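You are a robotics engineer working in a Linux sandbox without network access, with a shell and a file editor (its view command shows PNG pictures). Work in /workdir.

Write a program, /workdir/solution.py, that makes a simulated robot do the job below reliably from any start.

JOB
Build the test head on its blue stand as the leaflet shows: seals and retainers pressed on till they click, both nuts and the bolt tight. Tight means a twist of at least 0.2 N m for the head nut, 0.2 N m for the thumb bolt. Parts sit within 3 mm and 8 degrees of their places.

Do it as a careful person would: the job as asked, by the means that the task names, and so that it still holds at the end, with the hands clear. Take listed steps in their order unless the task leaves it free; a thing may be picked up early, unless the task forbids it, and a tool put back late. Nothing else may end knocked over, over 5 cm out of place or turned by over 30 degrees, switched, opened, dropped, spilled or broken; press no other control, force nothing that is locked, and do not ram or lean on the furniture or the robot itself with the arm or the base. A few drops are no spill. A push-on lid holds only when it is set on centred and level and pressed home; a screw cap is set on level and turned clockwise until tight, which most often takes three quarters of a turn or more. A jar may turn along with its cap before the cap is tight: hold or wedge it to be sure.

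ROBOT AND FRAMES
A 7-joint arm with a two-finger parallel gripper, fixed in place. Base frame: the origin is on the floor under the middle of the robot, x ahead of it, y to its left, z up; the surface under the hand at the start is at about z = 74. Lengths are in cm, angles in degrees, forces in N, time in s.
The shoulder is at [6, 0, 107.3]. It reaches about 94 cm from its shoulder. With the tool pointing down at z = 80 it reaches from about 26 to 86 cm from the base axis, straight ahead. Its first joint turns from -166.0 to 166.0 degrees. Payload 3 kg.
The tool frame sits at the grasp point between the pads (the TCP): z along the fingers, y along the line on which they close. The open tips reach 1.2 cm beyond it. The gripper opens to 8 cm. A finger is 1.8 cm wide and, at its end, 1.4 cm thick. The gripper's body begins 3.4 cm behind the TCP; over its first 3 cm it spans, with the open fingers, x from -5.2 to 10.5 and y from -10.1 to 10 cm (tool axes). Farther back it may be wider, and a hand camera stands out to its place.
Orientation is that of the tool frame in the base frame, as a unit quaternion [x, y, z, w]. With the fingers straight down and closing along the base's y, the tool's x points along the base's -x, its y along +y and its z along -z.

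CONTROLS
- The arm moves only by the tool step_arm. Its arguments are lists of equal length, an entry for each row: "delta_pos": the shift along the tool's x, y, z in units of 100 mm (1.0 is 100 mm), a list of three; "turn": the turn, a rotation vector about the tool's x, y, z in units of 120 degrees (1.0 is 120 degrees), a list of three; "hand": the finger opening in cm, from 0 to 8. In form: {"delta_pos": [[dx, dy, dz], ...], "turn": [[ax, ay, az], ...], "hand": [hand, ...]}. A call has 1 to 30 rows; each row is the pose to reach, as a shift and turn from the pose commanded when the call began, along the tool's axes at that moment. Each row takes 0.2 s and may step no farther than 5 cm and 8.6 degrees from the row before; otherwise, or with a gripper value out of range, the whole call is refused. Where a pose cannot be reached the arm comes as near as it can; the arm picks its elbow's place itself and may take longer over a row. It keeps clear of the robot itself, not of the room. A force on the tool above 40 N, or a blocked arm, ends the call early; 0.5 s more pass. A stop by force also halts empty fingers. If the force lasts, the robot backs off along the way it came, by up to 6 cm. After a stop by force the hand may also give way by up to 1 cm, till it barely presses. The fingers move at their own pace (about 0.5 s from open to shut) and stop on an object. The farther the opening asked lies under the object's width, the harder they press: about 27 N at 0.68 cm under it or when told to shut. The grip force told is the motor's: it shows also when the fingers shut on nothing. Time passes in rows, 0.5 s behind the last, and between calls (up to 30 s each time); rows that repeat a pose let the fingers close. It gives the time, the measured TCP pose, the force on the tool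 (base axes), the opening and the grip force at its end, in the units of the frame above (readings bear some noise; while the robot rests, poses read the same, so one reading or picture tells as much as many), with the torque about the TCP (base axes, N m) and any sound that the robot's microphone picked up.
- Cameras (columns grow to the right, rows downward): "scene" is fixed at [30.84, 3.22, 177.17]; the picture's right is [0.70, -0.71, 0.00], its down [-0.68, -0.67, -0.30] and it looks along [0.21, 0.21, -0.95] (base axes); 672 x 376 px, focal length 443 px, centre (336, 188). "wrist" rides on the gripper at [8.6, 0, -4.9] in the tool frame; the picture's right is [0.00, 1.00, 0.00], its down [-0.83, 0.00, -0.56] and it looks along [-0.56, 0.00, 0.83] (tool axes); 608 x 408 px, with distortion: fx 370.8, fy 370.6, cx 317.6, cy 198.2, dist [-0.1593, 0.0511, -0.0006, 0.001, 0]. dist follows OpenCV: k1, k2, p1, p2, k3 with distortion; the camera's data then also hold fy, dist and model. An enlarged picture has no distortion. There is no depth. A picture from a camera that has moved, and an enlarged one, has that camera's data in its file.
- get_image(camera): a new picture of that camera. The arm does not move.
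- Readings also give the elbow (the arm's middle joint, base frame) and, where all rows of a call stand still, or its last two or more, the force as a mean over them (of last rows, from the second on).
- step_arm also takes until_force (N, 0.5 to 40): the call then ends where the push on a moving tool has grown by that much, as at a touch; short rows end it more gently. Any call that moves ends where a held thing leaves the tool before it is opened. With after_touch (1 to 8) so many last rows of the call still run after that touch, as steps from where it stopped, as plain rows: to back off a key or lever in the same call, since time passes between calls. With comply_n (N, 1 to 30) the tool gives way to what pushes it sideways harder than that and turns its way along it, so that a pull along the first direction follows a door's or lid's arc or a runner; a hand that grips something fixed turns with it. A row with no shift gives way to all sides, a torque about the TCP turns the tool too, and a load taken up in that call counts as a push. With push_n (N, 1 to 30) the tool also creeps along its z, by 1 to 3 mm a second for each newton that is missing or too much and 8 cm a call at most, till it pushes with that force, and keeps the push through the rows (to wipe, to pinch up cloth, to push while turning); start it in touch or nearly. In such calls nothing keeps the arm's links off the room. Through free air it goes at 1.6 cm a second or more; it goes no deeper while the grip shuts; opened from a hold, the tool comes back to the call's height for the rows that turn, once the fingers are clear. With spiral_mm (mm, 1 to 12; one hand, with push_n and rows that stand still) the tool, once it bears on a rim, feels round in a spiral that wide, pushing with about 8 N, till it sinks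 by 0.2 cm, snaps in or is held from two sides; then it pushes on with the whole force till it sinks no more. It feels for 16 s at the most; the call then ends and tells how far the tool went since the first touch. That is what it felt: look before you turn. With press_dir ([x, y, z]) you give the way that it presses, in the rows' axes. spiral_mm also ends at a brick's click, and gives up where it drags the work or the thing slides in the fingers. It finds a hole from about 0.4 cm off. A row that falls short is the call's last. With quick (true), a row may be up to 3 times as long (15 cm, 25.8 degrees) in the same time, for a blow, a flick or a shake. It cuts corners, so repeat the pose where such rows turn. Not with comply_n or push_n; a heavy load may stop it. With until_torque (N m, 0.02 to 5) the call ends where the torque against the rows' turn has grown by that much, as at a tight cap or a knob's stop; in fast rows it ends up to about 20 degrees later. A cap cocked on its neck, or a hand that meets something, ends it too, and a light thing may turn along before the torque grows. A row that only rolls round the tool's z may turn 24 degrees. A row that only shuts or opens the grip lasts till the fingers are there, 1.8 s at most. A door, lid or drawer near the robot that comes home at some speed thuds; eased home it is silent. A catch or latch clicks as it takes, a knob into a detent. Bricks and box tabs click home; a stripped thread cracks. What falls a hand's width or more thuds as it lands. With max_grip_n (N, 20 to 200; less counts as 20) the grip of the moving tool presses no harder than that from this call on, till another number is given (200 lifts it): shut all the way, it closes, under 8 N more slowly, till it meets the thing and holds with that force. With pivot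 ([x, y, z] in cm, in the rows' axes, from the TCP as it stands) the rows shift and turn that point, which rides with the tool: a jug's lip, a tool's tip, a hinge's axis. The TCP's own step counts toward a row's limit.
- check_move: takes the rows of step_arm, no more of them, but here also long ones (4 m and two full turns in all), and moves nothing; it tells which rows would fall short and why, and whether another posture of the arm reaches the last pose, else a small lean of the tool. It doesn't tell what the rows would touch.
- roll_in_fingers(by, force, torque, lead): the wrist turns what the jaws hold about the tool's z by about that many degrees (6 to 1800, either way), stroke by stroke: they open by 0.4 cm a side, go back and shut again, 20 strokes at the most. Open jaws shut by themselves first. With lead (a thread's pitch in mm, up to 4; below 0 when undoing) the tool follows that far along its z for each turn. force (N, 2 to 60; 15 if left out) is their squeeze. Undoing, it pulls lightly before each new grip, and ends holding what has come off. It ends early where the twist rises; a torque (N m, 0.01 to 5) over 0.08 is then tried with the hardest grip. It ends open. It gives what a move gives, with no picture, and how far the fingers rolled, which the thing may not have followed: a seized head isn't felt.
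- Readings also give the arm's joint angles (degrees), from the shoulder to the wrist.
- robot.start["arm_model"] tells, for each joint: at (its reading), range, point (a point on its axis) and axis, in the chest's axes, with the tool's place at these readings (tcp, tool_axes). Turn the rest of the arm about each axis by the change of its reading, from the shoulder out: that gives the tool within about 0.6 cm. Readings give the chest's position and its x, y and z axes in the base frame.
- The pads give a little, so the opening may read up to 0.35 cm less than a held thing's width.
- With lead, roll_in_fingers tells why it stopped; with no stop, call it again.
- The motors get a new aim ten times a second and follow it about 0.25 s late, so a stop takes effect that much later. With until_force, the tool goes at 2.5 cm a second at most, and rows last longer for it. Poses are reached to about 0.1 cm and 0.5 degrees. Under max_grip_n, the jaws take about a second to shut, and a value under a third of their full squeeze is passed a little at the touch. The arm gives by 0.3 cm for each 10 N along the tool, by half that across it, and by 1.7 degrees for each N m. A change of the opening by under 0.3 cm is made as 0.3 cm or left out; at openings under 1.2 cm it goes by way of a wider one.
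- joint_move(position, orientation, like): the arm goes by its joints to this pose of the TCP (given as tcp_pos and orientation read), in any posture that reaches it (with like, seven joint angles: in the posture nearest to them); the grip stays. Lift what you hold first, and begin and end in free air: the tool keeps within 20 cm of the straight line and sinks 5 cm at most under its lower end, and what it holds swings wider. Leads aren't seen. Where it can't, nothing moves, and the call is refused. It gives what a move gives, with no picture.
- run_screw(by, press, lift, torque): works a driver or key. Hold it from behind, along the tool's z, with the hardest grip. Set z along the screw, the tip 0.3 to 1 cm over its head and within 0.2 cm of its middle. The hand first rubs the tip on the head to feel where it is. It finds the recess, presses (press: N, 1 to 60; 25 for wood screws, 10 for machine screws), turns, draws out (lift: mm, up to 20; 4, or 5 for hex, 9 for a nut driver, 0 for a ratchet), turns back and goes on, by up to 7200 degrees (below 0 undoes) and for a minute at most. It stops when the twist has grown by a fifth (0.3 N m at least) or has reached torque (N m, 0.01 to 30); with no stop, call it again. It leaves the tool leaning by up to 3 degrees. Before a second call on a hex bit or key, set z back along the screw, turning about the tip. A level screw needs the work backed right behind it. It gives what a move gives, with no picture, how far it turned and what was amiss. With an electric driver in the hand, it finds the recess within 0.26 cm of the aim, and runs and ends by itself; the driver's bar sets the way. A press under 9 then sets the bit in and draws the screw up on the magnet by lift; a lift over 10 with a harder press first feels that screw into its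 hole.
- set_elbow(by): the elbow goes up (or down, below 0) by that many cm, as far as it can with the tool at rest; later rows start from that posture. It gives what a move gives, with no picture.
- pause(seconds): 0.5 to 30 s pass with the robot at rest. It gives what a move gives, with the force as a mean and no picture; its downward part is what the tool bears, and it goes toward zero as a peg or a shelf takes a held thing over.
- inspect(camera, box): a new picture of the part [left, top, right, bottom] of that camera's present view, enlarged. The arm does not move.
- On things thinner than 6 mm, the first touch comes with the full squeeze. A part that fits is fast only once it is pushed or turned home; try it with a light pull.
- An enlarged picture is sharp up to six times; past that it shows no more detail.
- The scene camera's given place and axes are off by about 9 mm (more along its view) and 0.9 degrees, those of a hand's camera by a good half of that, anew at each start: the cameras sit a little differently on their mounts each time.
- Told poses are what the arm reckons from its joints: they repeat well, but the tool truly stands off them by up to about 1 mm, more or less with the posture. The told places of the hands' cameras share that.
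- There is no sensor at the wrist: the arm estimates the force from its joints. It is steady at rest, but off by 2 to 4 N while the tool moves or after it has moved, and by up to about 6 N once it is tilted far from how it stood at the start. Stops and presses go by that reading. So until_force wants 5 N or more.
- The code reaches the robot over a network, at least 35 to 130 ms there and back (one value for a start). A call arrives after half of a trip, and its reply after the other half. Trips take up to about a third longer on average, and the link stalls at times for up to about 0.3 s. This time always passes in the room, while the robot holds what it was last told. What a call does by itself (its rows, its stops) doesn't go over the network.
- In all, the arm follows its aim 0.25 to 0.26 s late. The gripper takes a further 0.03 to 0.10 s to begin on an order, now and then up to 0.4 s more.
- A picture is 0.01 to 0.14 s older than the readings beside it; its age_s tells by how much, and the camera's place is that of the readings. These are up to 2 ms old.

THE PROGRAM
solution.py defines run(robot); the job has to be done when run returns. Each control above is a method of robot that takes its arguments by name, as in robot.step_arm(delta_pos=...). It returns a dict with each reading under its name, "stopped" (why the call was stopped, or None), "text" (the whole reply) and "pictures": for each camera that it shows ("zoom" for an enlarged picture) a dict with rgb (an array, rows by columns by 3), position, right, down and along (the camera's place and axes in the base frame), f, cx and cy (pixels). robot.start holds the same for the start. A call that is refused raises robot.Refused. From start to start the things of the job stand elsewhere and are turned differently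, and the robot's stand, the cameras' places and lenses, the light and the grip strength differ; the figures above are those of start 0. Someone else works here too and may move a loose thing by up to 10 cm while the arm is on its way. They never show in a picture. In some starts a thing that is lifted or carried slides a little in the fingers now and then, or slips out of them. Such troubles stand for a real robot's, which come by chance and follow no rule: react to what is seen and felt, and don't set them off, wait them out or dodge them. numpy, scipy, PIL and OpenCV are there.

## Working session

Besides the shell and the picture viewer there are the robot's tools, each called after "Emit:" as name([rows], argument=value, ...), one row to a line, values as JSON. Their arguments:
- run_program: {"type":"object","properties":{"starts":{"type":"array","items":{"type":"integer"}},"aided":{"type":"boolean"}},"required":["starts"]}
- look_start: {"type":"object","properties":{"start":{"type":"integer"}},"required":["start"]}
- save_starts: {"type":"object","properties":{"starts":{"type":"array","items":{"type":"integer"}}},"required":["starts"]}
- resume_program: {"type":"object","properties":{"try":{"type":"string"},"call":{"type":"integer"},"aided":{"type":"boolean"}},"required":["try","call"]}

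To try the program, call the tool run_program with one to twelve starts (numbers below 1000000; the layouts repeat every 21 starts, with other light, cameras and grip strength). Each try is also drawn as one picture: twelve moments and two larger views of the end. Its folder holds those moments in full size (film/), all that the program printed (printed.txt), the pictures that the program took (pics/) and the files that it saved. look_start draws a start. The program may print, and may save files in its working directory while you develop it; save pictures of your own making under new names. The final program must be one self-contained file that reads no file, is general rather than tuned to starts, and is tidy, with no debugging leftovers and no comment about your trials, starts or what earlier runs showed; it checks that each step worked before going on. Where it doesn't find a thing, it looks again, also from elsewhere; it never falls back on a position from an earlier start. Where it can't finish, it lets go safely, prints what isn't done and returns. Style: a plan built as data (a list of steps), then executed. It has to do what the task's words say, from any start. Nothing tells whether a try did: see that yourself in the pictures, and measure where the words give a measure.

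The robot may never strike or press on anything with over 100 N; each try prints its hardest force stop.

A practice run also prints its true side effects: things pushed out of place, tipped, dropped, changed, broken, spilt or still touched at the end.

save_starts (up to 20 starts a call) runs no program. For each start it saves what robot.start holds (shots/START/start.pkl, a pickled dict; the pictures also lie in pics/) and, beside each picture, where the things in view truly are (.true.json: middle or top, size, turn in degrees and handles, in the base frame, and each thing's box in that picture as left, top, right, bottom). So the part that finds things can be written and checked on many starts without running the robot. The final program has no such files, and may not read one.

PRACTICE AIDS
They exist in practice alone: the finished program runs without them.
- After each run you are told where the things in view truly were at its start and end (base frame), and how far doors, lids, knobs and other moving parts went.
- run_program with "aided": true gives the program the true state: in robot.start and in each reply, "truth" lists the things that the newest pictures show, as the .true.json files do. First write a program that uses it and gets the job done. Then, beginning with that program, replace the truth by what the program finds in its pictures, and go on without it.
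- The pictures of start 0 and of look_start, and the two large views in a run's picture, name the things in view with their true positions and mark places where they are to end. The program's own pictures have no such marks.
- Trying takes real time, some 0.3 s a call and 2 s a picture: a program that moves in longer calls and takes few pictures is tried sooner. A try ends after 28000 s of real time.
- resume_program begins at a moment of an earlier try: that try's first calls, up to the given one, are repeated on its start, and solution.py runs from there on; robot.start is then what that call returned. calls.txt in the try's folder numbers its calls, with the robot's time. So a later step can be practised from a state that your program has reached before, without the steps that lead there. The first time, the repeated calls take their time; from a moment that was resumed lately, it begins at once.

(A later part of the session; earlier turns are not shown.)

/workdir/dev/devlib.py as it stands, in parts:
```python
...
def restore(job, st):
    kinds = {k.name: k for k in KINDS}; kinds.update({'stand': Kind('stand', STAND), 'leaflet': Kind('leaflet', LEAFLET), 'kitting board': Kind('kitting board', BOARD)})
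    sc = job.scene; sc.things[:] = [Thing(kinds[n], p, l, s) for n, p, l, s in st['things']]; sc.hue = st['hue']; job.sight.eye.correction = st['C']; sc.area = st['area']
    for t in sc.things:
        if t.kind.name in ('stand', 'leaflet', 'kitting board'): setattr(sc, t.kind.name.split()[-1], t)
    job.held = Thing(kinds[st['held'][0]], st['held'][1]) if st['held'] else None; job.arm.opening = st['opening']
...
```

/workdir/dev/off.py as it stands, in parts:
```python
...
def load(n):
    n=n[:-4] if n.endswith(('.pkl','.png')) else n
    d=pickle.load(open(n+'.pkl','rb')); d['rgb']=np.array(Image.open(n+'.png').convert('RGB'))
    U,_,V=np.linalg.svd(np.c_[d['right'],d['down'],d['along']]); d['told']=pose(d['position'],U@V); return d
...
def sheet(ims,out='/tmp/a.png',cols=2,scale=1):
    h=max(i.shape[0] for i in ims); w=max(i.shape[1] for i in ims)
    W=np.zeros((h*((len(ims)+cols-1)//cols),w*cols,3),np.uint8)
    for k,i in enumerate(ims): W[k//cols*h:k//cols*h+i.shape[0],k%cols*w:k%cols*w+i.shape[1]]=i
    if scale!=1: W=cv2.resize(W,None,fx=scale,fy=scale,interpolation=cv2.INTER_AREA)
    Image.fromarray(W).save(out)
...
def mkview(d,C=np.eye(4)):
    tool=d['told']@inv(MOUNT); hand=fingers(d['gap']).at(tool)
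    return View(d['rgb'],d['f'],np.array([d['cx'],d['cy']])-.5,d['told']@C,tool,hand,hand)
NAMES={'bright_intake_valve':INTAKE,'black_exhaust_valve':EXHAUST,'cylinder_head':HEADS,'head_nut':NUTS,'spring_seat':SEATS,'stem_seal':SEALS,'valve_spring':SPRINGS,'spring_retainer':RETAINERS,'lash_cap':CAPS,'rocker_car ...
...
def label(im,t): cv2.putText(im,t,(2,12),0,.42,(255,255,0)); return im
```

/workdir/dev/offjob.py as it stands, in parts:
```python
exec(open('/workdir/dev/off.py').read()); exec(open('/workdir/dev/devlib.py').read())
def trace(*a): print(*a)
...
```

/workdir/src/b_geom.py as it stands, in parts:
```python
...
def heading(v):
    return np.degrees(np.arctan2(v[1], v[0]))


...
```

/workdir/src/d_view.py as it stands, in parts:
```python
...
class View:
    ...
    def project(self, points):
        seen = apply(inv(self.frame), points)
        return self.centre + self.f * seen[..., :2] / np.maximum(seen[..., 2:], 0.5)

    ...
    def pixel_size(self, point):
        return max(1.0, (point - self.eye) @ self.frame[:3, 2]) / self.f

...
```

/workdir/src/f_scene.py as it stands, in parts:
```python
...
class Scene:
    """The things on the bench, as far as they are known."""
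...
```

Emit:
run_program(starts=[25,26,27,28,31,33,34,35,36,37,38,40], aided=true)

```text
start 25: the program ran to its end; ended at 162 s after 135 calls; force stops 0; side effects: none; picture: runs/030_start25/film.png
truly, at the start (base frame, cm): bright intake valve middle [10.0, 53.3, 78.5], turned 107.0 degrees; black exhaust valve middle [54.0, 42.7, 78.5], turned 148.0 degrees; cylinder head middle [29.5, 35.4, 76.4], turned 125.0 degrees; spring seat middle [54.7, 12.3, 75.8], turned -46.0 degrees; valve spring middle [89.9, 18.5, 75.6], turned 43.0 degrees; lash cap middle [57.2, 46.2, 74.5], turned 126.0 degrees; spring seat middle [59.0, 16.5, 75.8], turned -46.0 degrees; valve spring middle [47.0, 18.8, 75.6], turned 19.0 degrees; lash cap middle [82.4, 7.7, 74.6], turned 44.0 degrees; rocker carrier middle [77.9, 24.5, 77.7], turned 74.0 degrees; stem seal middle [55.9, 22.5, 74.5], turned 132.0 degrees; spring retainer middle [66.5, -9.5, 74.5], turned 57.0 degrees; head nut middle [18.3, 57.8, 74.7], turned 6.0 degrees; stem seal middle [56.2, 2.1, 74.5], turned 114.0 degrees; spring retainer middle [78.6, 2.0, 74.5], turned -114.0 degrees; head nut middle [35.7, 53.4, 74.7], turned 77.0 degrees
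truly, at the end (base frame, cm): bright intake valve middle [10.0, 53.3, 78.5], turned 107.0 degrees; black exhaust valve middle [54.0, 42.7, 78.5], turned 148.0 degrees; cylinder head middle [29.5, 35.4, 76.4], turned 125.0 degrees; spring seat middle [54.7, 12.3, 75.8], turned -46.0 degrees; valve spring middle [89.9, 18.5, 75.6], turned 43.0 degrees; spring seat middle [59.0, 16.5, 75.8], turned -46.0 degrees; valve spring middle [47.0, 18.8, 75.6], turned 19.0 degrees; rocker carrier middle [77.9, 24.5, 77.7], turned 74.0 degrees; spring retainer middle [66.5, -9.5, 74.5], turned 57.0 degrees; head nut middle [18.3, 57.8, 74.7], turned 6.0 degrees; spring retainer middle [78.6, 2.0, 74.5], turned -114.0 degrees; head nut middle [35.7, 53.4, 74.7], turned 77.0 degrees; thumb bolt middle [58.6, 5.9, 75.7], turned 166.0 degrees
16 parts
saved end 135

start 26: the program ran to its end; ended at 161 s after 138 calls; force stops 0; side effects: none; picture: runs/030_start26/film.png
truly, at the start (base frame, cm): bright intake valve middle [45.6, 75.3, 78.5], turned -23.0 degrees; black exhaust valve middle [36.2, 33.5, 78.5], turned -125.0 degrees; cylinder head middle [28.0, 56.0, 76.4], turned 100.0 degrees; spring seat middle [59.4, 8.5, 75.8], turned -45.0 degrees; valve spring middle [82.1, 19.1, 75.6], turned 99.0 degrees; spring seat middle [63.6, 12.7, 75.8], turned -45.0 degrees; valve spring middle [74.8, 26.3, 75.6], turned -29.0 degrees; rocker carrier middle [83.2, -10.1, 77.7], turned 163.0 degrees; stem seal middle [53.4, 3.6, 74.5], turned -58.0 degrees; spring retainer middle [48.1, 11.7, 74.5], turned -155.0 degrees; head nut middle [48.0, 43.2, 74.7], turned -81.0 degrees; stem seal middle [71.9, 6.2, 75.3], turned 74.0 degrees; spring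 retainer middle [46.4, 20.4, 74.5], turned -2.0 degrees; head nut middle [42.5, 46.1, 74.7], turned 158.0 degrees; thumb bolt middle [58.6, -4.0, 74.8], turned -41.0 degrees
truly, at the end (base frame, cm): bright intake valve middle [45.6, 75.3, 78.5], turned -23.0 degrees; black exhaust valve middle [36.2, 33.5, 78.5], turned -125.0 degrees; cylinder head middle [28.0, 56.0, 76.4], turned 100.0 degrees; spring seat middle [59.4, 8.5, 75.8], turned -45.0 degrees; valve spring middle [82.1, 19.1, 75.6], turned 99.0 degrees; spring seat middle [63.6, 12.7, 75.8], turned -45.0 degrees; valve spring middle [74.8, 26.3, 75.6], turned -29.0 degrees; rocker carrier middle [83.2, -10.1, 77.7], turned 163.0 degrees; spring retainer middle [48.1, 11.7, 74.5], turned -155.0 degrees; head nut middle [48.0, 43.2, 74.7], turned -81.0 degrees; spring retainer middle [46.4, 20.4, 74.5], turned -2.0 degrees; head nut middle [42.5, 46.1, 74.7], turned 158.0 degrees; thumb bolt middle [58.6, -4.0, 74.8], turned -41.0 degrees
17 parts
saved end 138

start 27: the program ran to its end; ended at 151 s after 134 calls; force stops 0; side effects: none; picture: runs/030_start27/film.png
truly, at the start (base frame, cm): bright intake valve middle [33.4, 42.5, 78.5], turned -103.0 degrees; black exhaust valve middle [57.5, 38.3, 78.5], turned -153.0 degrees; cylinder head middle [27.2, 54.0, 76.4], turned 12.0 degrees; spring seat middle [59.4, 8.5, 75.8], turned -45.0 degrees; valve spring middle [57.7, 19.8, 75.6], turned -62.0 degrees; lash cap middle [43.7, 23.0, 74.5], turned 175.0 degrees; spring seat middle [63.6, 12.7, 75.8], turned -45.0 degrees; valve spring middle [84.3, 22.6, 75.6], turned 77.0 degrees; lash cap middle [38.8, 30.2, 74.5], turned -105.0 degrees; rocker carrier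 middle [81.6, 2.7, 78.5], turned -59.0 degrees; stem seal middle [65.6, -1.0, 75.3], turned 61.0 degrees; spring retainer middle [64.3, 33.5, 74.5], turned 57.0 degrees; head nut middle [38.7, 38.2, 74.7], turned 95.0 degrees; stem seal middle [54.4, 2.4, 74.5], turned -72.0 degrees; spring retainer middle [90.0, 13.4, 74.5], turned 101.0 degrees; head nut middle [50.0, 42.7, 74.7], turned 58.0 degrees
truly, at the end (base frame, cm): bright intake valve middle [33.4, 42.5, 78.5], turned -103.0 degrees; black exhaust valve middle [57.5, 38.3, 78.5], turned -153.0 degrees; cylinder head middle [27.2, 54.0, 76.4], turned 12.0 degrees; spring seat middle [59.4, 8.5, 75.8], turned -45.0 degrees; valve spring middle [57.7, 19.8, 75.6], turned -62.0 degrees; spring seat middle [63.6, 12.7, 75.8], turned -45.0 degrees; valve spring middle [84.3, 22.6, 75.6], turned 77.0 degrees; rocker carrier middle [81.6, 2.7, 78.5], turned -59.0 degrees; stem seal middle [65.6, -1.0, 75.3], turned 61.0 degrees; spring retainer middle [64.3, 33.5, 74.5], turned 57.0 degrees; head nut middle [38.7, 38.2, 74.7], turned 95.0 degrees; spring retainer middle [90.0, 13.4, 74.5], turned 101.0 degrees; head nut middle [50.0, 42.7, 74.7], turned 58.0 degrees; thumb bolt middle [91.6, -2.9, 74.9], turned -126.0 degrees
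16 parts
saved end 134

start 28: the program ran to its end; ended at 157 s after 134 calls; force stops 0; side effects: none; picture: runs/030_start28/film.png
truly, at the start (base frame, cm): bright intake valve middle [22.8, 54.7, 78.5], turned -129.0 degrees; black exhaust valve middle [37.8, 56.4, 78.5], turned 154.0 degrees; cylinder head middle [33.0, 81.0, 76.4], turned 137.0 degrees; spring seat middle [56.0, 16.9, 75.8], turned -45.0 degrees; valve spring middle [64.5, 48.0, 75.6], turned -59.0 degrees; lash cap middle [45.0, 33.4, 74.5], turned 133.0 degrees; spring seat middle [60.2, 21.2, 75.8], turned -45.0 degrees; valve spring middle [56.9, 6.5, 75.6], turned -36.0 degrees; lash cap middle [55.4, 51.8, 74.5], turned 147.0 degrees; rocker carrier middle [76.0, 16.7, 78.5], turned 157.0 degrees; stem seal middle [36.6, 28.8, 74.5], turned -32.0 degrees; spring retainer middle [54.2, 28.8, 74.5], turned -105.0 degrees; head nut middle [38.5, 38.7, 74.7], turned -143.0 degrees; stem seal middle [59.3, 2.7, 74.5], turned -87.0 degrees; spring retainer middle [73.3, 36.6, 74.5], turned -178.0 degrees; head nut middle [48.9, 62.7, 74.7], turned -27.0 degrees
truly, at the end (base frame, cm): bright intake valve middle [22.8, 54.7, 78.5], turned -129.0 degrees; black exhaust valve middle [37.8, 56.4, 78.5], turned 154.0 degrees; cylinder head middle [33.0, 81.0, 76.4], turned 137.0 degrees; valve spring middle [64.5, 48.0, 75.6], turned -59.0 degrees; lash cap middle [45.0, 33.4, 74.5], turned 133.0 degrees; lash cap middle [55.4, 51.8, 74.5], turned 147.0 degrees; stem seal middle [36.6, 28.8, 74.5], turned -32.0 degrees; spring retainer middle [54.2, 28.8, 74.5], turned -105.0 degrees; head nut middle [38.5, 38.7, 74.7], turned -143.0 degrees; head nut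 middle [48.9, 62.7, 74.7], turned -27.0 degrees; thumb bolt middle [44.4, 22.9, 74.9], turned -129.0 degrees; leaflet middle [66.8, 66.6, 87.3], turned -43.0 degrees
16 parts
saved end 134

start 31: the program ran to its end; ended at 168 s after 135 calls; force stops 0; side effects: none; picture: runs/030_start31/film.png
truly, at the start (base frame, cm): bright intake valve middle [40.5, 58.7, 78.5], turned -162.0 degrees; black exhaust valve middle [19.9, 61.3, 78.5], turned -179.0 degrees; cylinder head middle [25.4, 42.3, 76.4], turned -69.0 degrees; spring seat middle [48.8, 19.1, 75.8], turned -45.0 degrees; valve spring middle [44.6, 12.4, 75.6], turned -116.0 degrees; lash cap middle [45.0, 48.4, 74.5], turned 67.0 degrees; spring seat middle [53.0, 23.3, 75.8], turned -45.0 degrees; valve spring middle [81.3, 35.0, 75.6], turned -8.0 degrees; lash cap middle [43.6, 52.2, 74.5], turned -143.0 degrees; rocker carrier middle [72.8, 37.8, 77.7], turned -57.0 degrees; stem seal middle [62.0, 7.2, 75.3], turned -7.0 degrees; spring retainer middle [70.6, 2.2, 74.5], turned 95.0 degrees; head nut middle [26.6, 60.2, 74.7], turned -82.0 degrees; stem seal middle [77.7, 16.2, 74.7], turned -132.0 degrees; spring retainer middle [57.0, 16.1, 75.3], turned -157.0 degrees; head nut middle [46.5, 61.7, 74.7], turned 140.0 degrees
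truly, at the end (base frame, cm): bright intake valve middle [40.5, 58.7, 78.5], turned -162.0 degrees; black exhaust valve middle [19.9, 61.3, 78.5], turned -179.0 degrees; spring seat middle [48.8, 19.1, 75.8], turned -45.0 degrees; valve spring middle [44.6, 12.4, 75.6], turned -116.0 degrees; spring seat middle [53.0, 23.3, 75.8], turned -45.0 degrees; valve spring middle [81.3, 35.0, 75.6], turned -8.0 degrees; rocker carrier middle [72.8, 37.8, 77.7], turned -57.0 degrees; spring retainer middle [70.6, 2.2, 74.5], turned 95.0 degrees; head nut middle [26.6, 60.2, 74.7], turned -82.0 degrees; spring retainer middle [57.0, 16.1, 75.3], turned -157.0 degrees; head nut middle [46.5, 61.7, 74.7], turned 140.0 degrees; thumb bolt middle [64.5, 11.3, 75.7], turned 113.0 degrees; leaflet middle [60.5, 68.9, 87.3], turned -48.0 degrees
16 parts
saved end 135

start 33: the program ran to its end; ended at 155 s after 133 calls; force stops 0; side effects: none; picture: runs/030_start33/film.png
truly, at the start (base frame, cm): bright intake valve middle [48.6, 55.5, 78.5], turned 84.0 degrees; black exhaust valve middle [24.0, 40.7, 78.5], turned -70.0 degrees; cylinder head middle [24.0, 82.6, 76.4], turned -116.0 degrees; spring seat middle [48.8, 26.2, 75.8], turned -45.0 degrees; valve spring middle [47.9, 15.5, 75.6], turned 166.0 degrees; lash cap middle [61.2, 30.5, 75.3], turned -87.0 degrees; spring seat middle [53.0, 30.4, 75.8], turned -45.0 degrees; valve spring middle [34.0, 39.6, 75.6], turned -94.0 degrees; lash cap middle [53.0, 51.3, 74.5], turned -24.0 degrees; rocker carrier middle [81.3, 19.3, 77.7], turned 118.0 degrees; stem seal middle [56.1, 46.3, 74.5], turned 1.0 degrees; spring retainer middle [67.5, 2.3, 74.5], turned -8.0 degrees; head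 nut middle [24.7, 65.6, 74.7], turned -70.0 degrees; stem seal middle [76.7, 29.4, 74.5], turned 110.0 degrees; spring retainer middle [59.6, 25.4, 75.3], turned 142.0 degrees; head nut middle [39.5, 69.2, 74.7], turned -98.0 degrees
truly, at the end (base frame, cm): bright intake valve middle [48.6, 55.5, 78.5], turned 84.0 degrees; black exhaust valve middle [24.0, 40.7, 78.5], turned -70.0 degrees; cylinder head middle [24.0, 82.6, 76.4], turned -116.0 degrees; spring seat middle [48.8, 26.2, 75.8], turned -45.0 degrees; valve spring middle [47.9, 15.5, 75.6], turned 166.0 degrees; spring seat middle [53.0, 30.4, 75.8], turned -45.0 degrees; valve spring middle [34.0, 39.6, 75.6], turned -94.0 degrees; rocker carrier middle [81.3, 19.3, 77.7], turned 118.0 degrees; stem seal middle [56.1, 46.3, 74.5], turned 1.0 degrees; spring retainer middle [67.5, 2.3, 74.5], turned -8.0 degrees; head nut middle [24.7, 65.6, 74.7], turned -70.0 degrees; stem seal middle [76.7, 29.4, 74.5], turned 110.0 degrees; spring retainer middle [59.6, 25.4, 75.3], turned 142.0 degrees; head nut middle [39.5, 69.2, 74.7], turned -98.0 degrees; thumb bolt middle [74.9, 40.6, 74.9], turned -5.0 degrees; leaflet middle [58.4, 75.1, 87.3], turned -38.0 degrees
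16 parts
saved end 133

start 34: the program ran to its end; ended at 159 s after 141 calls; force stops 0; side effects: none; picture: runs/030_start34/film.png
truly, at the start (base frame, cm): bright intake valve middle [47.8, 28.0, 78.5], turned 137.0 degrees; black exhaust valve middle [33.8, 32.8, 78.5], turned -98.0 degrees; cylinder head middle [15.8, 58.6, 76.4], turned -93.0 degrees; spring seat middle [48.8, 19.1, 75.8], turned -45.0 degrees; valve spring middle [38.9, 22.1, 75.6], turned -156.0 degrees; spring seat middle [53.0, 23.3, 75.8], turned -45.0 degrees; valve spring middle [80.2, 26.3, 75.6], turned 176.0 degrees; lash cap middle [68.2, 0.8, 74.5], turned 22.0 degrees; rocker carrier middle [80.3, 13.2, 77.7], turned -160.0 degrees; stem seal middle [67.8, 4.4, 74.5], turned 147.0 degrees; spring retainer middle [50.6, 32.7, 74.5], turned 172.0 degrees; head nut middle [43.5, 55.4, 74.7], turned -170.0 degrees; stem seal middle [45.8, 10.2, 74.5], turned 78.0 degrees; spring retainer middle [61.2, 20.9, 75.3], turned -70.0 degrees; head nut middle [15.5, 75.4, 74.7], turned 156.0 degrees; thumb bolt middle [71.6, -0.7, 74.9], turned -30.0 degrees
truly, at the end (base frame, cm): bright intake valve middle [47.8, 28.0, 78.5], turned 137.0 degrees; black exhaust valve middle [33.8, 32.8, 78.5], turned -98.0 degrees; cylinder head middle [15.8, 58.6, 76.4], turned -93.0 degrees; spring seat middle [48.8, 19.1, 75.8], turned -45.0 degrees; valve spring middle [38.9, 22.1, 75.6], turned -156.0 degrees; spring seat middle [53.0, 23.3, 75.8], turned -45.0 degrees; valve spring middle [80.2, 26.3, 75.6], turned 176.0 degrees; rocker carrier middle [80.3, 13.2, 77.7], turned -160.0 degrees; spring retainer middle [50.6, 32.7, 74.5], turned 172.0 degrees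; head nut middle [43.5, 55.4, 74.7], turned -170.0 degrees; spring retainer middle [61.2, 20.9, 75.3], turned -70.0 degrees; head nut middle [15.5, 75.4, 74.7], turned 156.0 degrees; thumb bolt middle [71.6, -0.7, 74.9], turned -30.0 degrees
17 parts
saved end 141

start 35: the program ran to its end; ended at 148 s after 131 calls; force stops 0; side effects: none; picture: runs/030_start35/film.png
truly, at the start (base frame, cm): bright intake valve middle [27.2, 83.1, 78.5], turned -90.0 degrees; black exhaust valve middle [12.4, 71.3, 78.5], turned 84.0 degrees; cylinder head middle [15.9, 58.3, 76.4], turned -141.0 degrees; spring seat middle [36.3, 30.5, 75.8], turned -38.0 degrees; valve spring middle [59.9, 34.5, 76.4], turned -86.0 degrees; lash cap middle [23.2, 68.5, 74.5], turned -35.0 degrees; spring seat middle [40.0, 35.2, 75.8], turned -38.0 degrees; valve spring middle [41.8, 57.2, 75.6], turned -74.0 degrees; lash cap middle [23.8, 52.8, 74.5], turned 46.0 degrees; rocker carrier middle [69.9, 46.7, 77.7], turned 69.0 degrees; stem seal middle [45.9, 38.4, 75.3], turned 40.0 degrees; spring retainer middle [49.1, 33.5, 75.3], turned -57.0 degrees; head nut middle [33.8, 65.4, 74.7], turned -90.0 degrees; stem seal middle [30.5, 48.0, 74.5], turned -52.0 degrees; spring retainer middle [70.9, 26.2, 74.5], turned -36.0 degrees; head nut middle [4.1, 62.2, 74.7], turned 122.0 degrees
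truly, at the end (base frame, cm): bright intake valve middle [27.2, 83.1, 78.5], turned -90.0 degrees; black exhaust valve middle [12.4, 71.3, 78.5], turned 84.0 degrees; cylinder head middle [15.9, 58.3, 76.4], turned -141.0 degrees; spring seat middle [36.3, 30.5, 75.8], turned -38.0 degrees; valve spring middle [59.9, 34.5, 76.4], turned -86.0 degrees; spring seat middle [40.0, 35.2, 75.8], turned -38.0 degrees; valve spring middle [41.8, 57.2, 75.6], turned -74.0 degrees; rocker carrier middle [69.9, 46.7, 77.7], turned 69.0 degrees; spring retainer middle [49.1, 33.5, 75.3], turned -57.0 degrees; head nut middle [33.8, 65.4, 74.7], turned -90.0 degrees; spring retainer middle [70.9, 26.2, 74.5], turned -36.0 degrees; head nut middle [4.1, 62.2, 74.7], turned 122.0 degrees; thumb bolt middle [31.8, 36.7, 74.9], turned 127.0 degrees
16 parts
saved end 131

start 36: the program ran to its end; ended at 173 s after 143 calls; force stops 0; side effects: none; picture: runs/030_start36/film.png
truly, at the start (base frame, cm): bright intake valve middle [37.9, 58.6, 78.5], turned 0.0 degrees; black exhaust valve middle [30.4, 53.8, 78.5], turned 111.0 degrees; cylinder head middle [31.2, 31.0, 76.4], turned 114.0 degrees; spring seat middle [55.6, 11.1, 75.8], turned -47.0 degrees; valve spring middle [60.2, 28.3, 75.6], turned -47.0 degrees; lash cap middle [57.9, 40.7, 74.5], turned -132.0 degrees; spring seat middle [60.0, 15.2, 75.8], turned -47.0 degrees; valve spring middle [71.8, 28.0, 75.6], turned -142.0 degrees; rocker carrier middle [66.5, 2.7, 78.5], turned -66.0 degrees; stem seal middle [58.0, 25.1, 74.5], turned -149.0 degrees; spring retainer middle [79.7, 14.6, 75.0], turned 156.0 degrees; head nut middle [44.1, 47.4, 74.7], turned 110.0 degrees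; stem seal middle [52.4, 3.5, 74.5], turned -163.0 degrees; spring retainer middle [74.8, 10.3, 75.3], turned 138.0 degrees; head nut middle [25.4, 66.5, 74.7], turned -24.0 degrees; thumb bolt middle [84.7, 3.5, 75.3], turned -88.0 degrees
truly, at the end (base frame, cm): bright intake valve middle [37.9, 58.6, 78.5], turned 0.0 degrees; black exhaust valve middle [30.4, 53.8, 78.5], turned 111.0 degrees; cylinder head middle [31.2, 31.0, 76.4], turned 114.0 degrees; spring seat middle [55.6, 11.1, 75.8], turned -47.0 degrees; valve spring middle [60.2, 28.3, 75.6], turned -47.0 degrees; spring seat middle [60.0, 15.2, 75.8], turned -47.0 degrees; valve spring middle [71.8, 28.0, 75.6], turned -142.0 degrees; rocker carrier middle [66.5, 2.7, 78.5], turned -66.0 degrees; spring retainer middle [79.7, 14.6, 75.0], turned 156.0 degrees; head nut middle [44.1, 47.4, 74.7], turned 110.0 degrees; spring retainer middle [74.8, 10.3, 75.3], turned 138.0 degrees; head nut middle [25.4, 66.5, 74.7], turned -24.0 degrees; thumb bolt middle [84.7, 3.5, 75.3], turned -88.0 degrees
17 parts
saved end 143

start 37: the program ran to its end; ended at 154 s after 132 calls; force stops 0; side effects: none; picture: runs/030_start37/film.png
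truly, at the start (base frame, cm): bright intake valve middle [39.7, 50.5, 78.5], turned 57.0 degrees; black exhaust valve middle [55.2, 47.9, 78.5], turned -106.0 degrees; cylinder head middle [25.2, 71.8, 76.4], turned 1.0 degrees; spring seat middle [55.9, 19.1, 75.8], turned -45.0 degrees; valve spring middle [56.6, 31.9, 75.6], turned 142.0 degrees; lash cap middle [34.2, 28.2, 74.5], turned 18.0 degrees; spring seat middle [60.1, 23.3, 75.8], turned -45.0 degrees; valve spring middle [87.8, 12.7, 75.6], turned -63.0 degrees; lash cap middle [64.4, 52.3, 74.5], turned -161.0 degrees; rocker carrier middle [75.7, 32.0, 75.7], turned 136.0 degrees; stem seal middle [79.7, 0.4, 74.5], turned -151.0 degrees; spring retainer middle [69.2, 24.3, 75.3], turned -176.0 degrees; head nut middle [49.9, 65.9, 74.7], turned -22.0 degrees; stem seal middle [77.5, 38.3, 74.5], turned 115.0 degrees; spring retainer middle [59.6, 9.6, 74.9], turned 24.0 degrees; head nut middle [51.5, 56.8, 74.7], turned -142.0 degrees
truly, at the end (base frame, cm): bright intake valve middle [39.7, 50.5, 78.5], turned 57.0 degrees; black exhaust valve middle [55.2, 47.9, 78.5], turned -106.0 degrees; cylinder head middle [25.2, 71.8, 76.4], turned 1.0 degrees; spring seat middle [55.9, 19.1, 75.8], turned -45.0 degrees; valve spring middle [56.6, 31.9, 75.6], turned 142.0 degrees; lash cap middle [34.2, 28.2, 74.5], turned 18.0 degrees; spring seat middle [60.1, 23.3, 75.8], turned -45.0 degrees; valve spring middle [87.8, 12.7, 75.6], turned -63.0 degrees; rocker carrier middle [75.7, 32.0, 75.7], turned 136.0 degrees; stem seal middle [79.7, 0.4, 74.5], turned -151.0 degrees; spring retainer middle [69.2, 24.3, 75.3], turned -176.0 degrees; head nut middle [49.9, 65.9, 74.7], turned -22.0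 degrees; stem seal middle [77.5, 38.3, 74.5], turned 115.0 degrees; spring retainer middle [59.6, 9.6, 74.9], turned 24.0 degrees; head nut middle [51.5, 56.8, 74.7], turned -142.0 degrees; thumb bolt middle [52.5, 15.7, 75.2], turned -7.0 degrees
16 parts
saved end 132

start 38: the program ran to its end; ended at 146 s after 132 calls; force stops 0; side effects: none; picture: runs/030_start38/film.png
truly, at the start (base frame, cm): bright intake valve middle [45.3, 29.4, 78.5], turned -136.0 degrees; black exhaust valve middle [42.3, 68.0, 78.5], turned 14.0 degrees; cylinder head middle [35.5, 43.9, 76.4], turned 59.0 degrees; spring seat middle [59.4, 15.6, 75.8], turned -45.0 degrees; valve spring middle [53.1, 23.2, 75.6], turned 12.0 degrees; lash cap middle [86.3, 15.5, 75.3], turned 159.0 degrees; spring seat middle [63.6, 19.8, 75.8], turned -45.0 degrees; valve spring middle [63.9, 36.7, 75.6], turned -126.0 degrees; lash cap middle [89.8, 19.8, 74.5], turned 48.0 degrees; rocker carrier middle [65.5, 7.4, 78.5], turned 155.0 degrees; stem seal middle [46.4, 19.1, 74.5], turned 150.0 degrees; spring retainer middle [74.9, -6.2, 74.5], turned 137.0 degrees; head nut middle [25.1, 48.9, 74.7], turned 113.0 degrees; stem seal middle [60.1, 43.8, 74.5], turned -137.0 degrees; spring retainer middle [52.5, 12.1, 74.5], turned -1.0 degrees; head nut middle [47.3, 51.8, 74.7], turned -67.0 degrees
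truly, at the end (base frame, cm): bright intake valve middle [45.3, 29.4, 78.5], turned -136.0 degrees; black exhaust valve middle [42.3, 68.0, 78.5], turned 14.0 degrees; cylinder head middle [35.5, 43.9, 76.4], turned 59.0 degrees; spring seat middle [59.4, 15.6, 75.8], turned -45.0 degrees; valve spring middle [53.1, 23.2, 75.6], turned 12.0 degrees; spring seat middle [63.6, 19.8, 75.8], turned -45.0 degrees; valve spring middle [63.9, 36.7, 75.6], turned -126.0 degrees; rocker carrier middle [65.5, 7.4, 78.5], turned 155.0 degrees; spring retainer middle [74.9, -6.2, 74.5], turned 137.0 degrees; head nut middle [25.1, 48.9, 74.7], turned 113.0 degrees; spring retainer middle [52.5, 12.1, 74.5], turned -1.0 degrees; head nut middle [47.3, 51.8, 74.7], turned -67.0 degrees; thumb bolt middle [89.0, 29.4, 74.9], turned 39.0 degrees
16 parts
saved end 132

start 40: the program ran to its end; ended at 150 s after 133 calls; force stops 0; side effects: none; picture: runs/030_start40/film.png
truly, at the start (base frame, cm): bright intake valve middle [64.8, 46.7, 78.5], turned 79.0 degrees; black exhaust valve middle [39.4, 70.7, 78.5], turned -37.0 degrees; cylinder head middle [40.5, 55.9, 76.4], turned -44.0 degrees; spring seat middle [59.4, 15.6, 75.8], turned -45.0 degrees; valve spring middle [62.1, 4.2, 75.2], turned -46.0 degrees; lash cap middle [65.3, 31.6, 74.5], turned -42.0 degrees; spring seat middle [63.6, 19.8, 75.8], turned -45.0 degrees; valve spring middle [48.4, 29.5, 75.6], turned 38.0 degrees; lash cap middle [44.6, 18.1, 74.5], turned -84.0 degrees; rocker carrier middle [87.0, -0.4, 77.7], turned -153.0 degrees; stem seal middle [65.9, 14.3, 75.3], turned -179.0 degrees; spring retainer middle [85.5, 32.3, 74.5], turned 3.0 degrees; head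 nut middle [57.2, 43.4, 74.7], turned 132.0 degrees; stem seal middle [89.8, 23.8, 74.5], turned -42.0 degrees; spring retainer middle [65.2, -3.7, 74.5], turned 141.0 degrees; head nut middle [36.9, 39.5, 74.7], turned 6.0 degrees
truly, at the end (base frame, cm): bright intake valve middle [64.8, 46.7, 78.5], turned 79.0 degrees; black exhaust valve middle [39.4, 70.7, 78.5], turned -37.0 degrees; cylinder head middle [40.5, 55.9, 76.4], turned -44.0 degrees; spring seat middle [59.4, 15.6, 75.8], turned -45.0 degrees; valve spring middle [62.1, 4.2, 75.2], turned -46.0 degrees; lash cap middle [65.3, 31.6, 74.5], turned -42.0 degrees; spring seat middle [63.6, 19.8, 75.8], turned -45.0 degrees; valve spring middle [48.4, 29.5, 75.6], turned 38.0 degrees; lash cap middle [44.6, 18.1, 74.5], turned -84.0 degrees; rocker carrier middle [87.0, -0.4, 77.7], turned -153.0 degrees; stem seal middle [65.9, 14.3, 75.3], turned -179.0 degrees; spring retainer middle [85.5, 32.3, 74.5], turned 3.0 degrees; head nut middle [57.2, 43.4, 74.7], turned 132.0 degrees; stem seal middle [89.8, 23.8, 74.5], turned -42.0 degrees; spring retainer middle [65.2, -3.7, 74.5], turned 141.0 degrees; head nut middle [36.9, 39.5, 74.7], turned 6.0 degrees
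16 parts
saved end 133
```

```bash
cd /workdir; grep -h -E "calibration|board" runs/029*/log.txt runs/030*/log.txt | cut -c1-150
```

```text
[16 28 007] calibration 10.043173485691357 48 [ 0.15 -0.49  0.65] [0.05 0.03 0.34] [51.62 30.25 74.01] [ -0.01   0.   -45.04]
[18 35 008] board 0.6257669019006302 [71.12  4.82 73.98] -49.40145281135652
[16 31 007] calibration 8.728198361185893 48 [ 0.41 -0.46 -0.15] [0.36 0.27 0.01] [51.71 44.52 74.01] [ -0.     0.01 -45.2 ]
[19 38 008] board 0.58294440587355 [71.34 21.9  73.98] -45.25236806798803
[17 33 007] calibration 9.7249650023148 48 [-0.66 -0.13  0.84] [0.18 0.25 0.01] [55.16 26.8  74.01] [ -0.01   0.   -45.1 ]
[19 40 008] board 0.5998068420813409 [74.89  4.18 73.98] -45.05985822166685
[17 30 007] calibration 4.99474806318717 48 [0.21 0.27 0.51] [ 0.18 -0.06  0.12] [57.96  0.   74.01] [ -0.     0.   -90.13]
[19 36 008] board 0.654772721576844 [ 55.86 -29.89  73.98] -90.21617103148789
[16 28 007] calibration 6.033456154204822 48 [-0.22  0.14  0.23] [-0.15 -0.26  0.18] [48.05 33.98 74.01] [ -0.     0.01 -44.95]
[19 36 008] board 0.6052658421380471 [66.58 11.51 73.98] -45.81638913375295
[17 31 007] calibration 10.02750073607064 48 [-0.22 -0.04  0.15] [ 0.73  0.19 -0.16] [51.72 30.26 74.02] [ -0.01  -0.   -45.12]
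[19 37 008] board 0.5892178807275424 [71.33  7.58 73.98] -45.11644058449684
[17 32 007] calibration 6.315630026908451 48 [-0.31 -0.26 -0.04] [-0.47  0.66  0.03] [51.57 30.37 74.01] [  0.01   0.01 -45.03]
[19 38 008] board 0.6358642043991523 [71.24  7.75 73.99] -45.06421911608528
[16 29 007] calibration 7.75255851296096 48 [-0.29  0.32  0.13] [-0.16  0.2  -0.29] [48.13 41.02 74.01] [ -0.01   0.   -45.41]
[18 35 008] board 0.5957279591584881 [67.92 16.29 73.98] -45.12937934719623
[17 32 007] calibration 8.1119422192292 48 [-0.55 -0.07  0.7 ] [0.22 0.34 0.31] [40.95 41.06 74.01] [ -0.01   0.   -45.15]
[19 38 008] board 0.6173732657486728 [60.65 18.43 73.98] -45.33239140373303
[16 29 007] calibration 6.693375199442527 48 [-0.24  0.13  0.59] [ 0.02  0.22 -0.13] [41.04 48.11 74.01] [ -0.    -0.01 -45.09]
[18 35 008] board 0.5972483104428183 [60.75 25.5  73.98] -45.0351460785832
[16 29 007] calibration 5.39297079769007 48 [-0.41  0.04  1.28] [0.25 0.19 0.24] [41.07 40.98 74.01] [  0.    -0.   -45.03]
[18 35 008] board 0.658437915484879 [60.77 18.38 73.98] -45.12495352168468
[16 31 007] calibration 7.5528263999100105 48 [ 0.54  0.2  -0.21] [0.03 0.17 0.42] [33.9  55.11 74.01] [  0.     0.01 -44.97]
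[18 36 008] board 0.5789766243487855 [48.19 31.2  73.98] -38.28780890679446
[17 32 007] calibration 7.803019970614678 48 [-0.45  0.46 -0.46] [ 0.28 -0.29 -0.21] [48.2  33.9  74.01] [ -0.    -0.01 -45.02]
[19 38 008] board 0.6428107000750413 [67.6   9.94 73.99] -47.28669214069431
[16 29 007] calibration 8.013550311073395 48 [0.8  0.18 0.26] [-0.12 -0.61  0.07] [48.14 41.07 74.01] [ -0.    -0.   -44.93]
[18 35 008] board 0.6316221597924457 [67.78 18.51 73.99] -44.875414551756215
[17 32 007] calibration 9.779369009787327 48 [-0.27  0.14  0.19] [0.54 0.28 0.03] [51.71 37.36 74.01] [ -0.01  -0.01 -45.01]
[19 38 008] board 0.6048144879350535 [71.36 14.67 73.99] -44.80617645511919
[20 36 009] calibration 13.096500730553025 48 [-0.46 -0.06  0.36] [ 0.24 -0.47 -0.49] [51.64 37.49 74.01] [ -0.     0.01 -45.29]
[22 42 010] board 0.6426299411915 [71.27 14.85 73.98] -45.06559814560549
```

```bash
cd /workdir; cat > dev/data.py <<'E'
exec(open('/workdir/dev/off.py').read()); exec(open('/workdir/dev/devlib.py').read())
def trace(*a): pass
TN={k.replace('_',' '):v for k,v in NAMES.items()}
RUNS=sorted(glob.glob('/workdir/runs/029_*')+glob.glob('/workdir/runs/030_*'))
def parts_of(run):
    ps=json.load(open(run+'/parts.json')); ps.sort(key=lambda t: heading(t['centre'])); return ps
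def scene_of(st):
    class J: pass
    j=J(); j.scene=Scene(); j.sight=J(); j.sight.eye=J(); j.arm=J(); restore(j,st); return j.scene
def opened(f):
    d=load(f); return mkview(d,d['state']['C']), scene_of(d['state']), d
def centre_crop(v,c,r,size=150):
    p=v.project(np.array(c)); s=r/v.pixel_size(np.array(c)); k=size/2/s
    return cv2.warpAffine(cv2.GaussianBlur(v.rgb,(0,0),max(.1,.35/k)),np.array([[k,0,size/2-k*p[0]],[0,k,size/2-k*p[1]]]),(size,size))
E
python3 - <<'E'
exec(open('/workdir/dev/data.py').read())
rows=[]
for name in ('lash cap','stem seal','spring retainer','spring seat','head nut','valve spring'):
    odd,plain=[],[]
    for run in RUNS:
        for k,t in enumerate(parts_of(run)):
            if t['name']==name:
                for f in glob.glob(run+'/*_close%02d.png'%k):
                    v,sc,d=opened(f); (odd if t['tilt']>5 else plain).append(label(centre_crop(v,t['centre'],max(t['size'])*.75,140),'%s t%d'%(run[-2:],t['tilt'])))
    rows+= (odd+plain[::3])[:11]
sheet(rows,cols=11)
E
```

```text
(no output)
```

View /tmp/a.png

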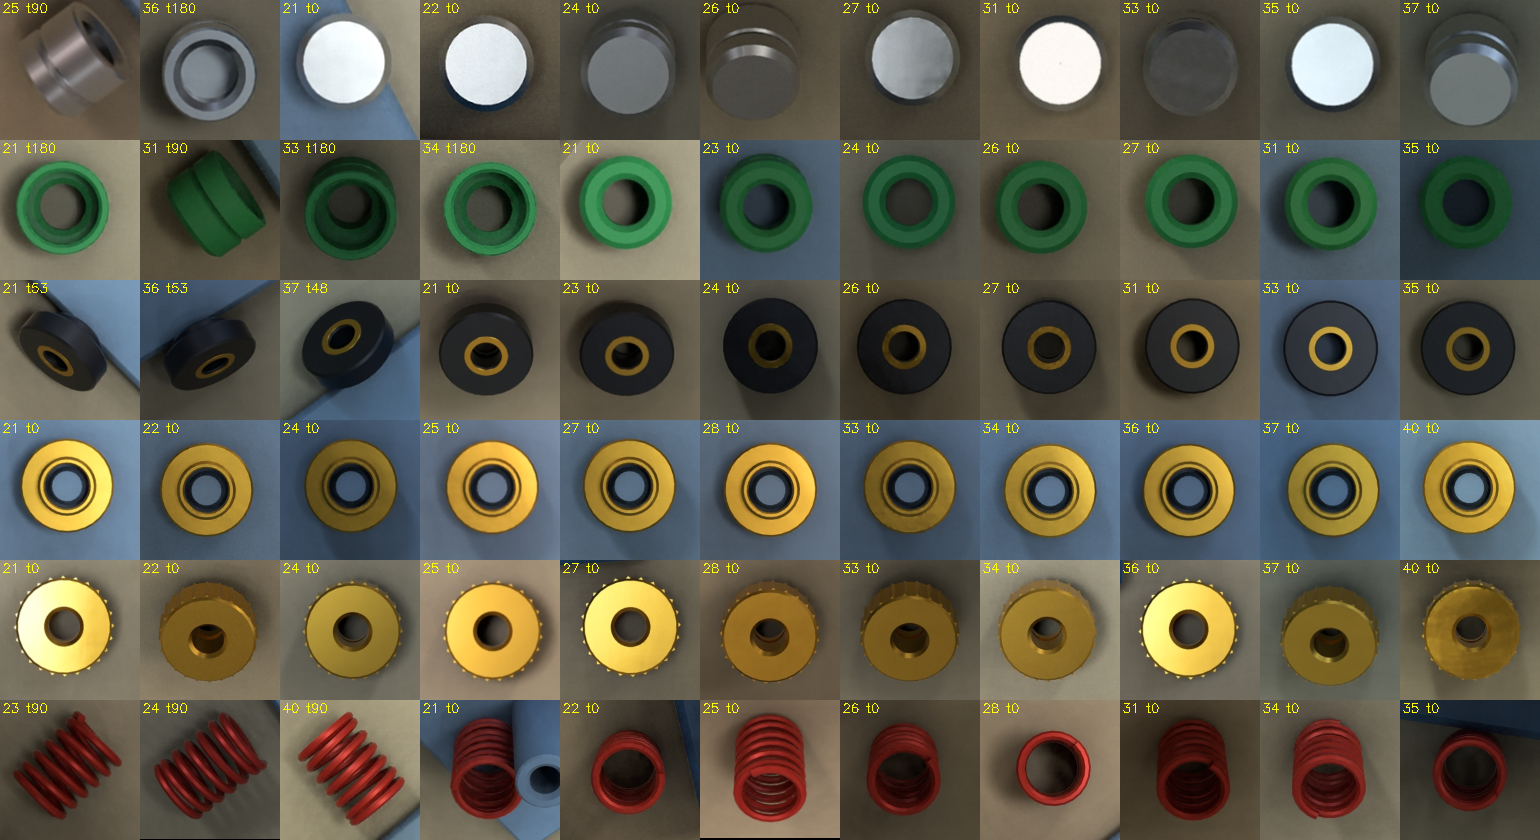

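```bash
cd /workdir; python3 - <<'E'
exec(open('/workdir/dev/data.py').read())
ims=[]
for r,ks in (('33',(0,3)),('26',(1,2)),('40',(0,3))):
    run=[x for x in RUNS if x.endswith(r)][0]; fs=sorted(glob.glob(run+'/*_tile.png'))
    for k in ks:
        t=[np.array(Image.open(f).convert('RGB')) for f in fs[4*k:4*k+4]]
        ims.append(np.vstack([np.hstack(t[:2]),np.hstack(t[2:])]))
print(ims[0].shape)
sheet(ims,cols=2,scale=.62)
E
```

```text
(820, 1216, 3)
```

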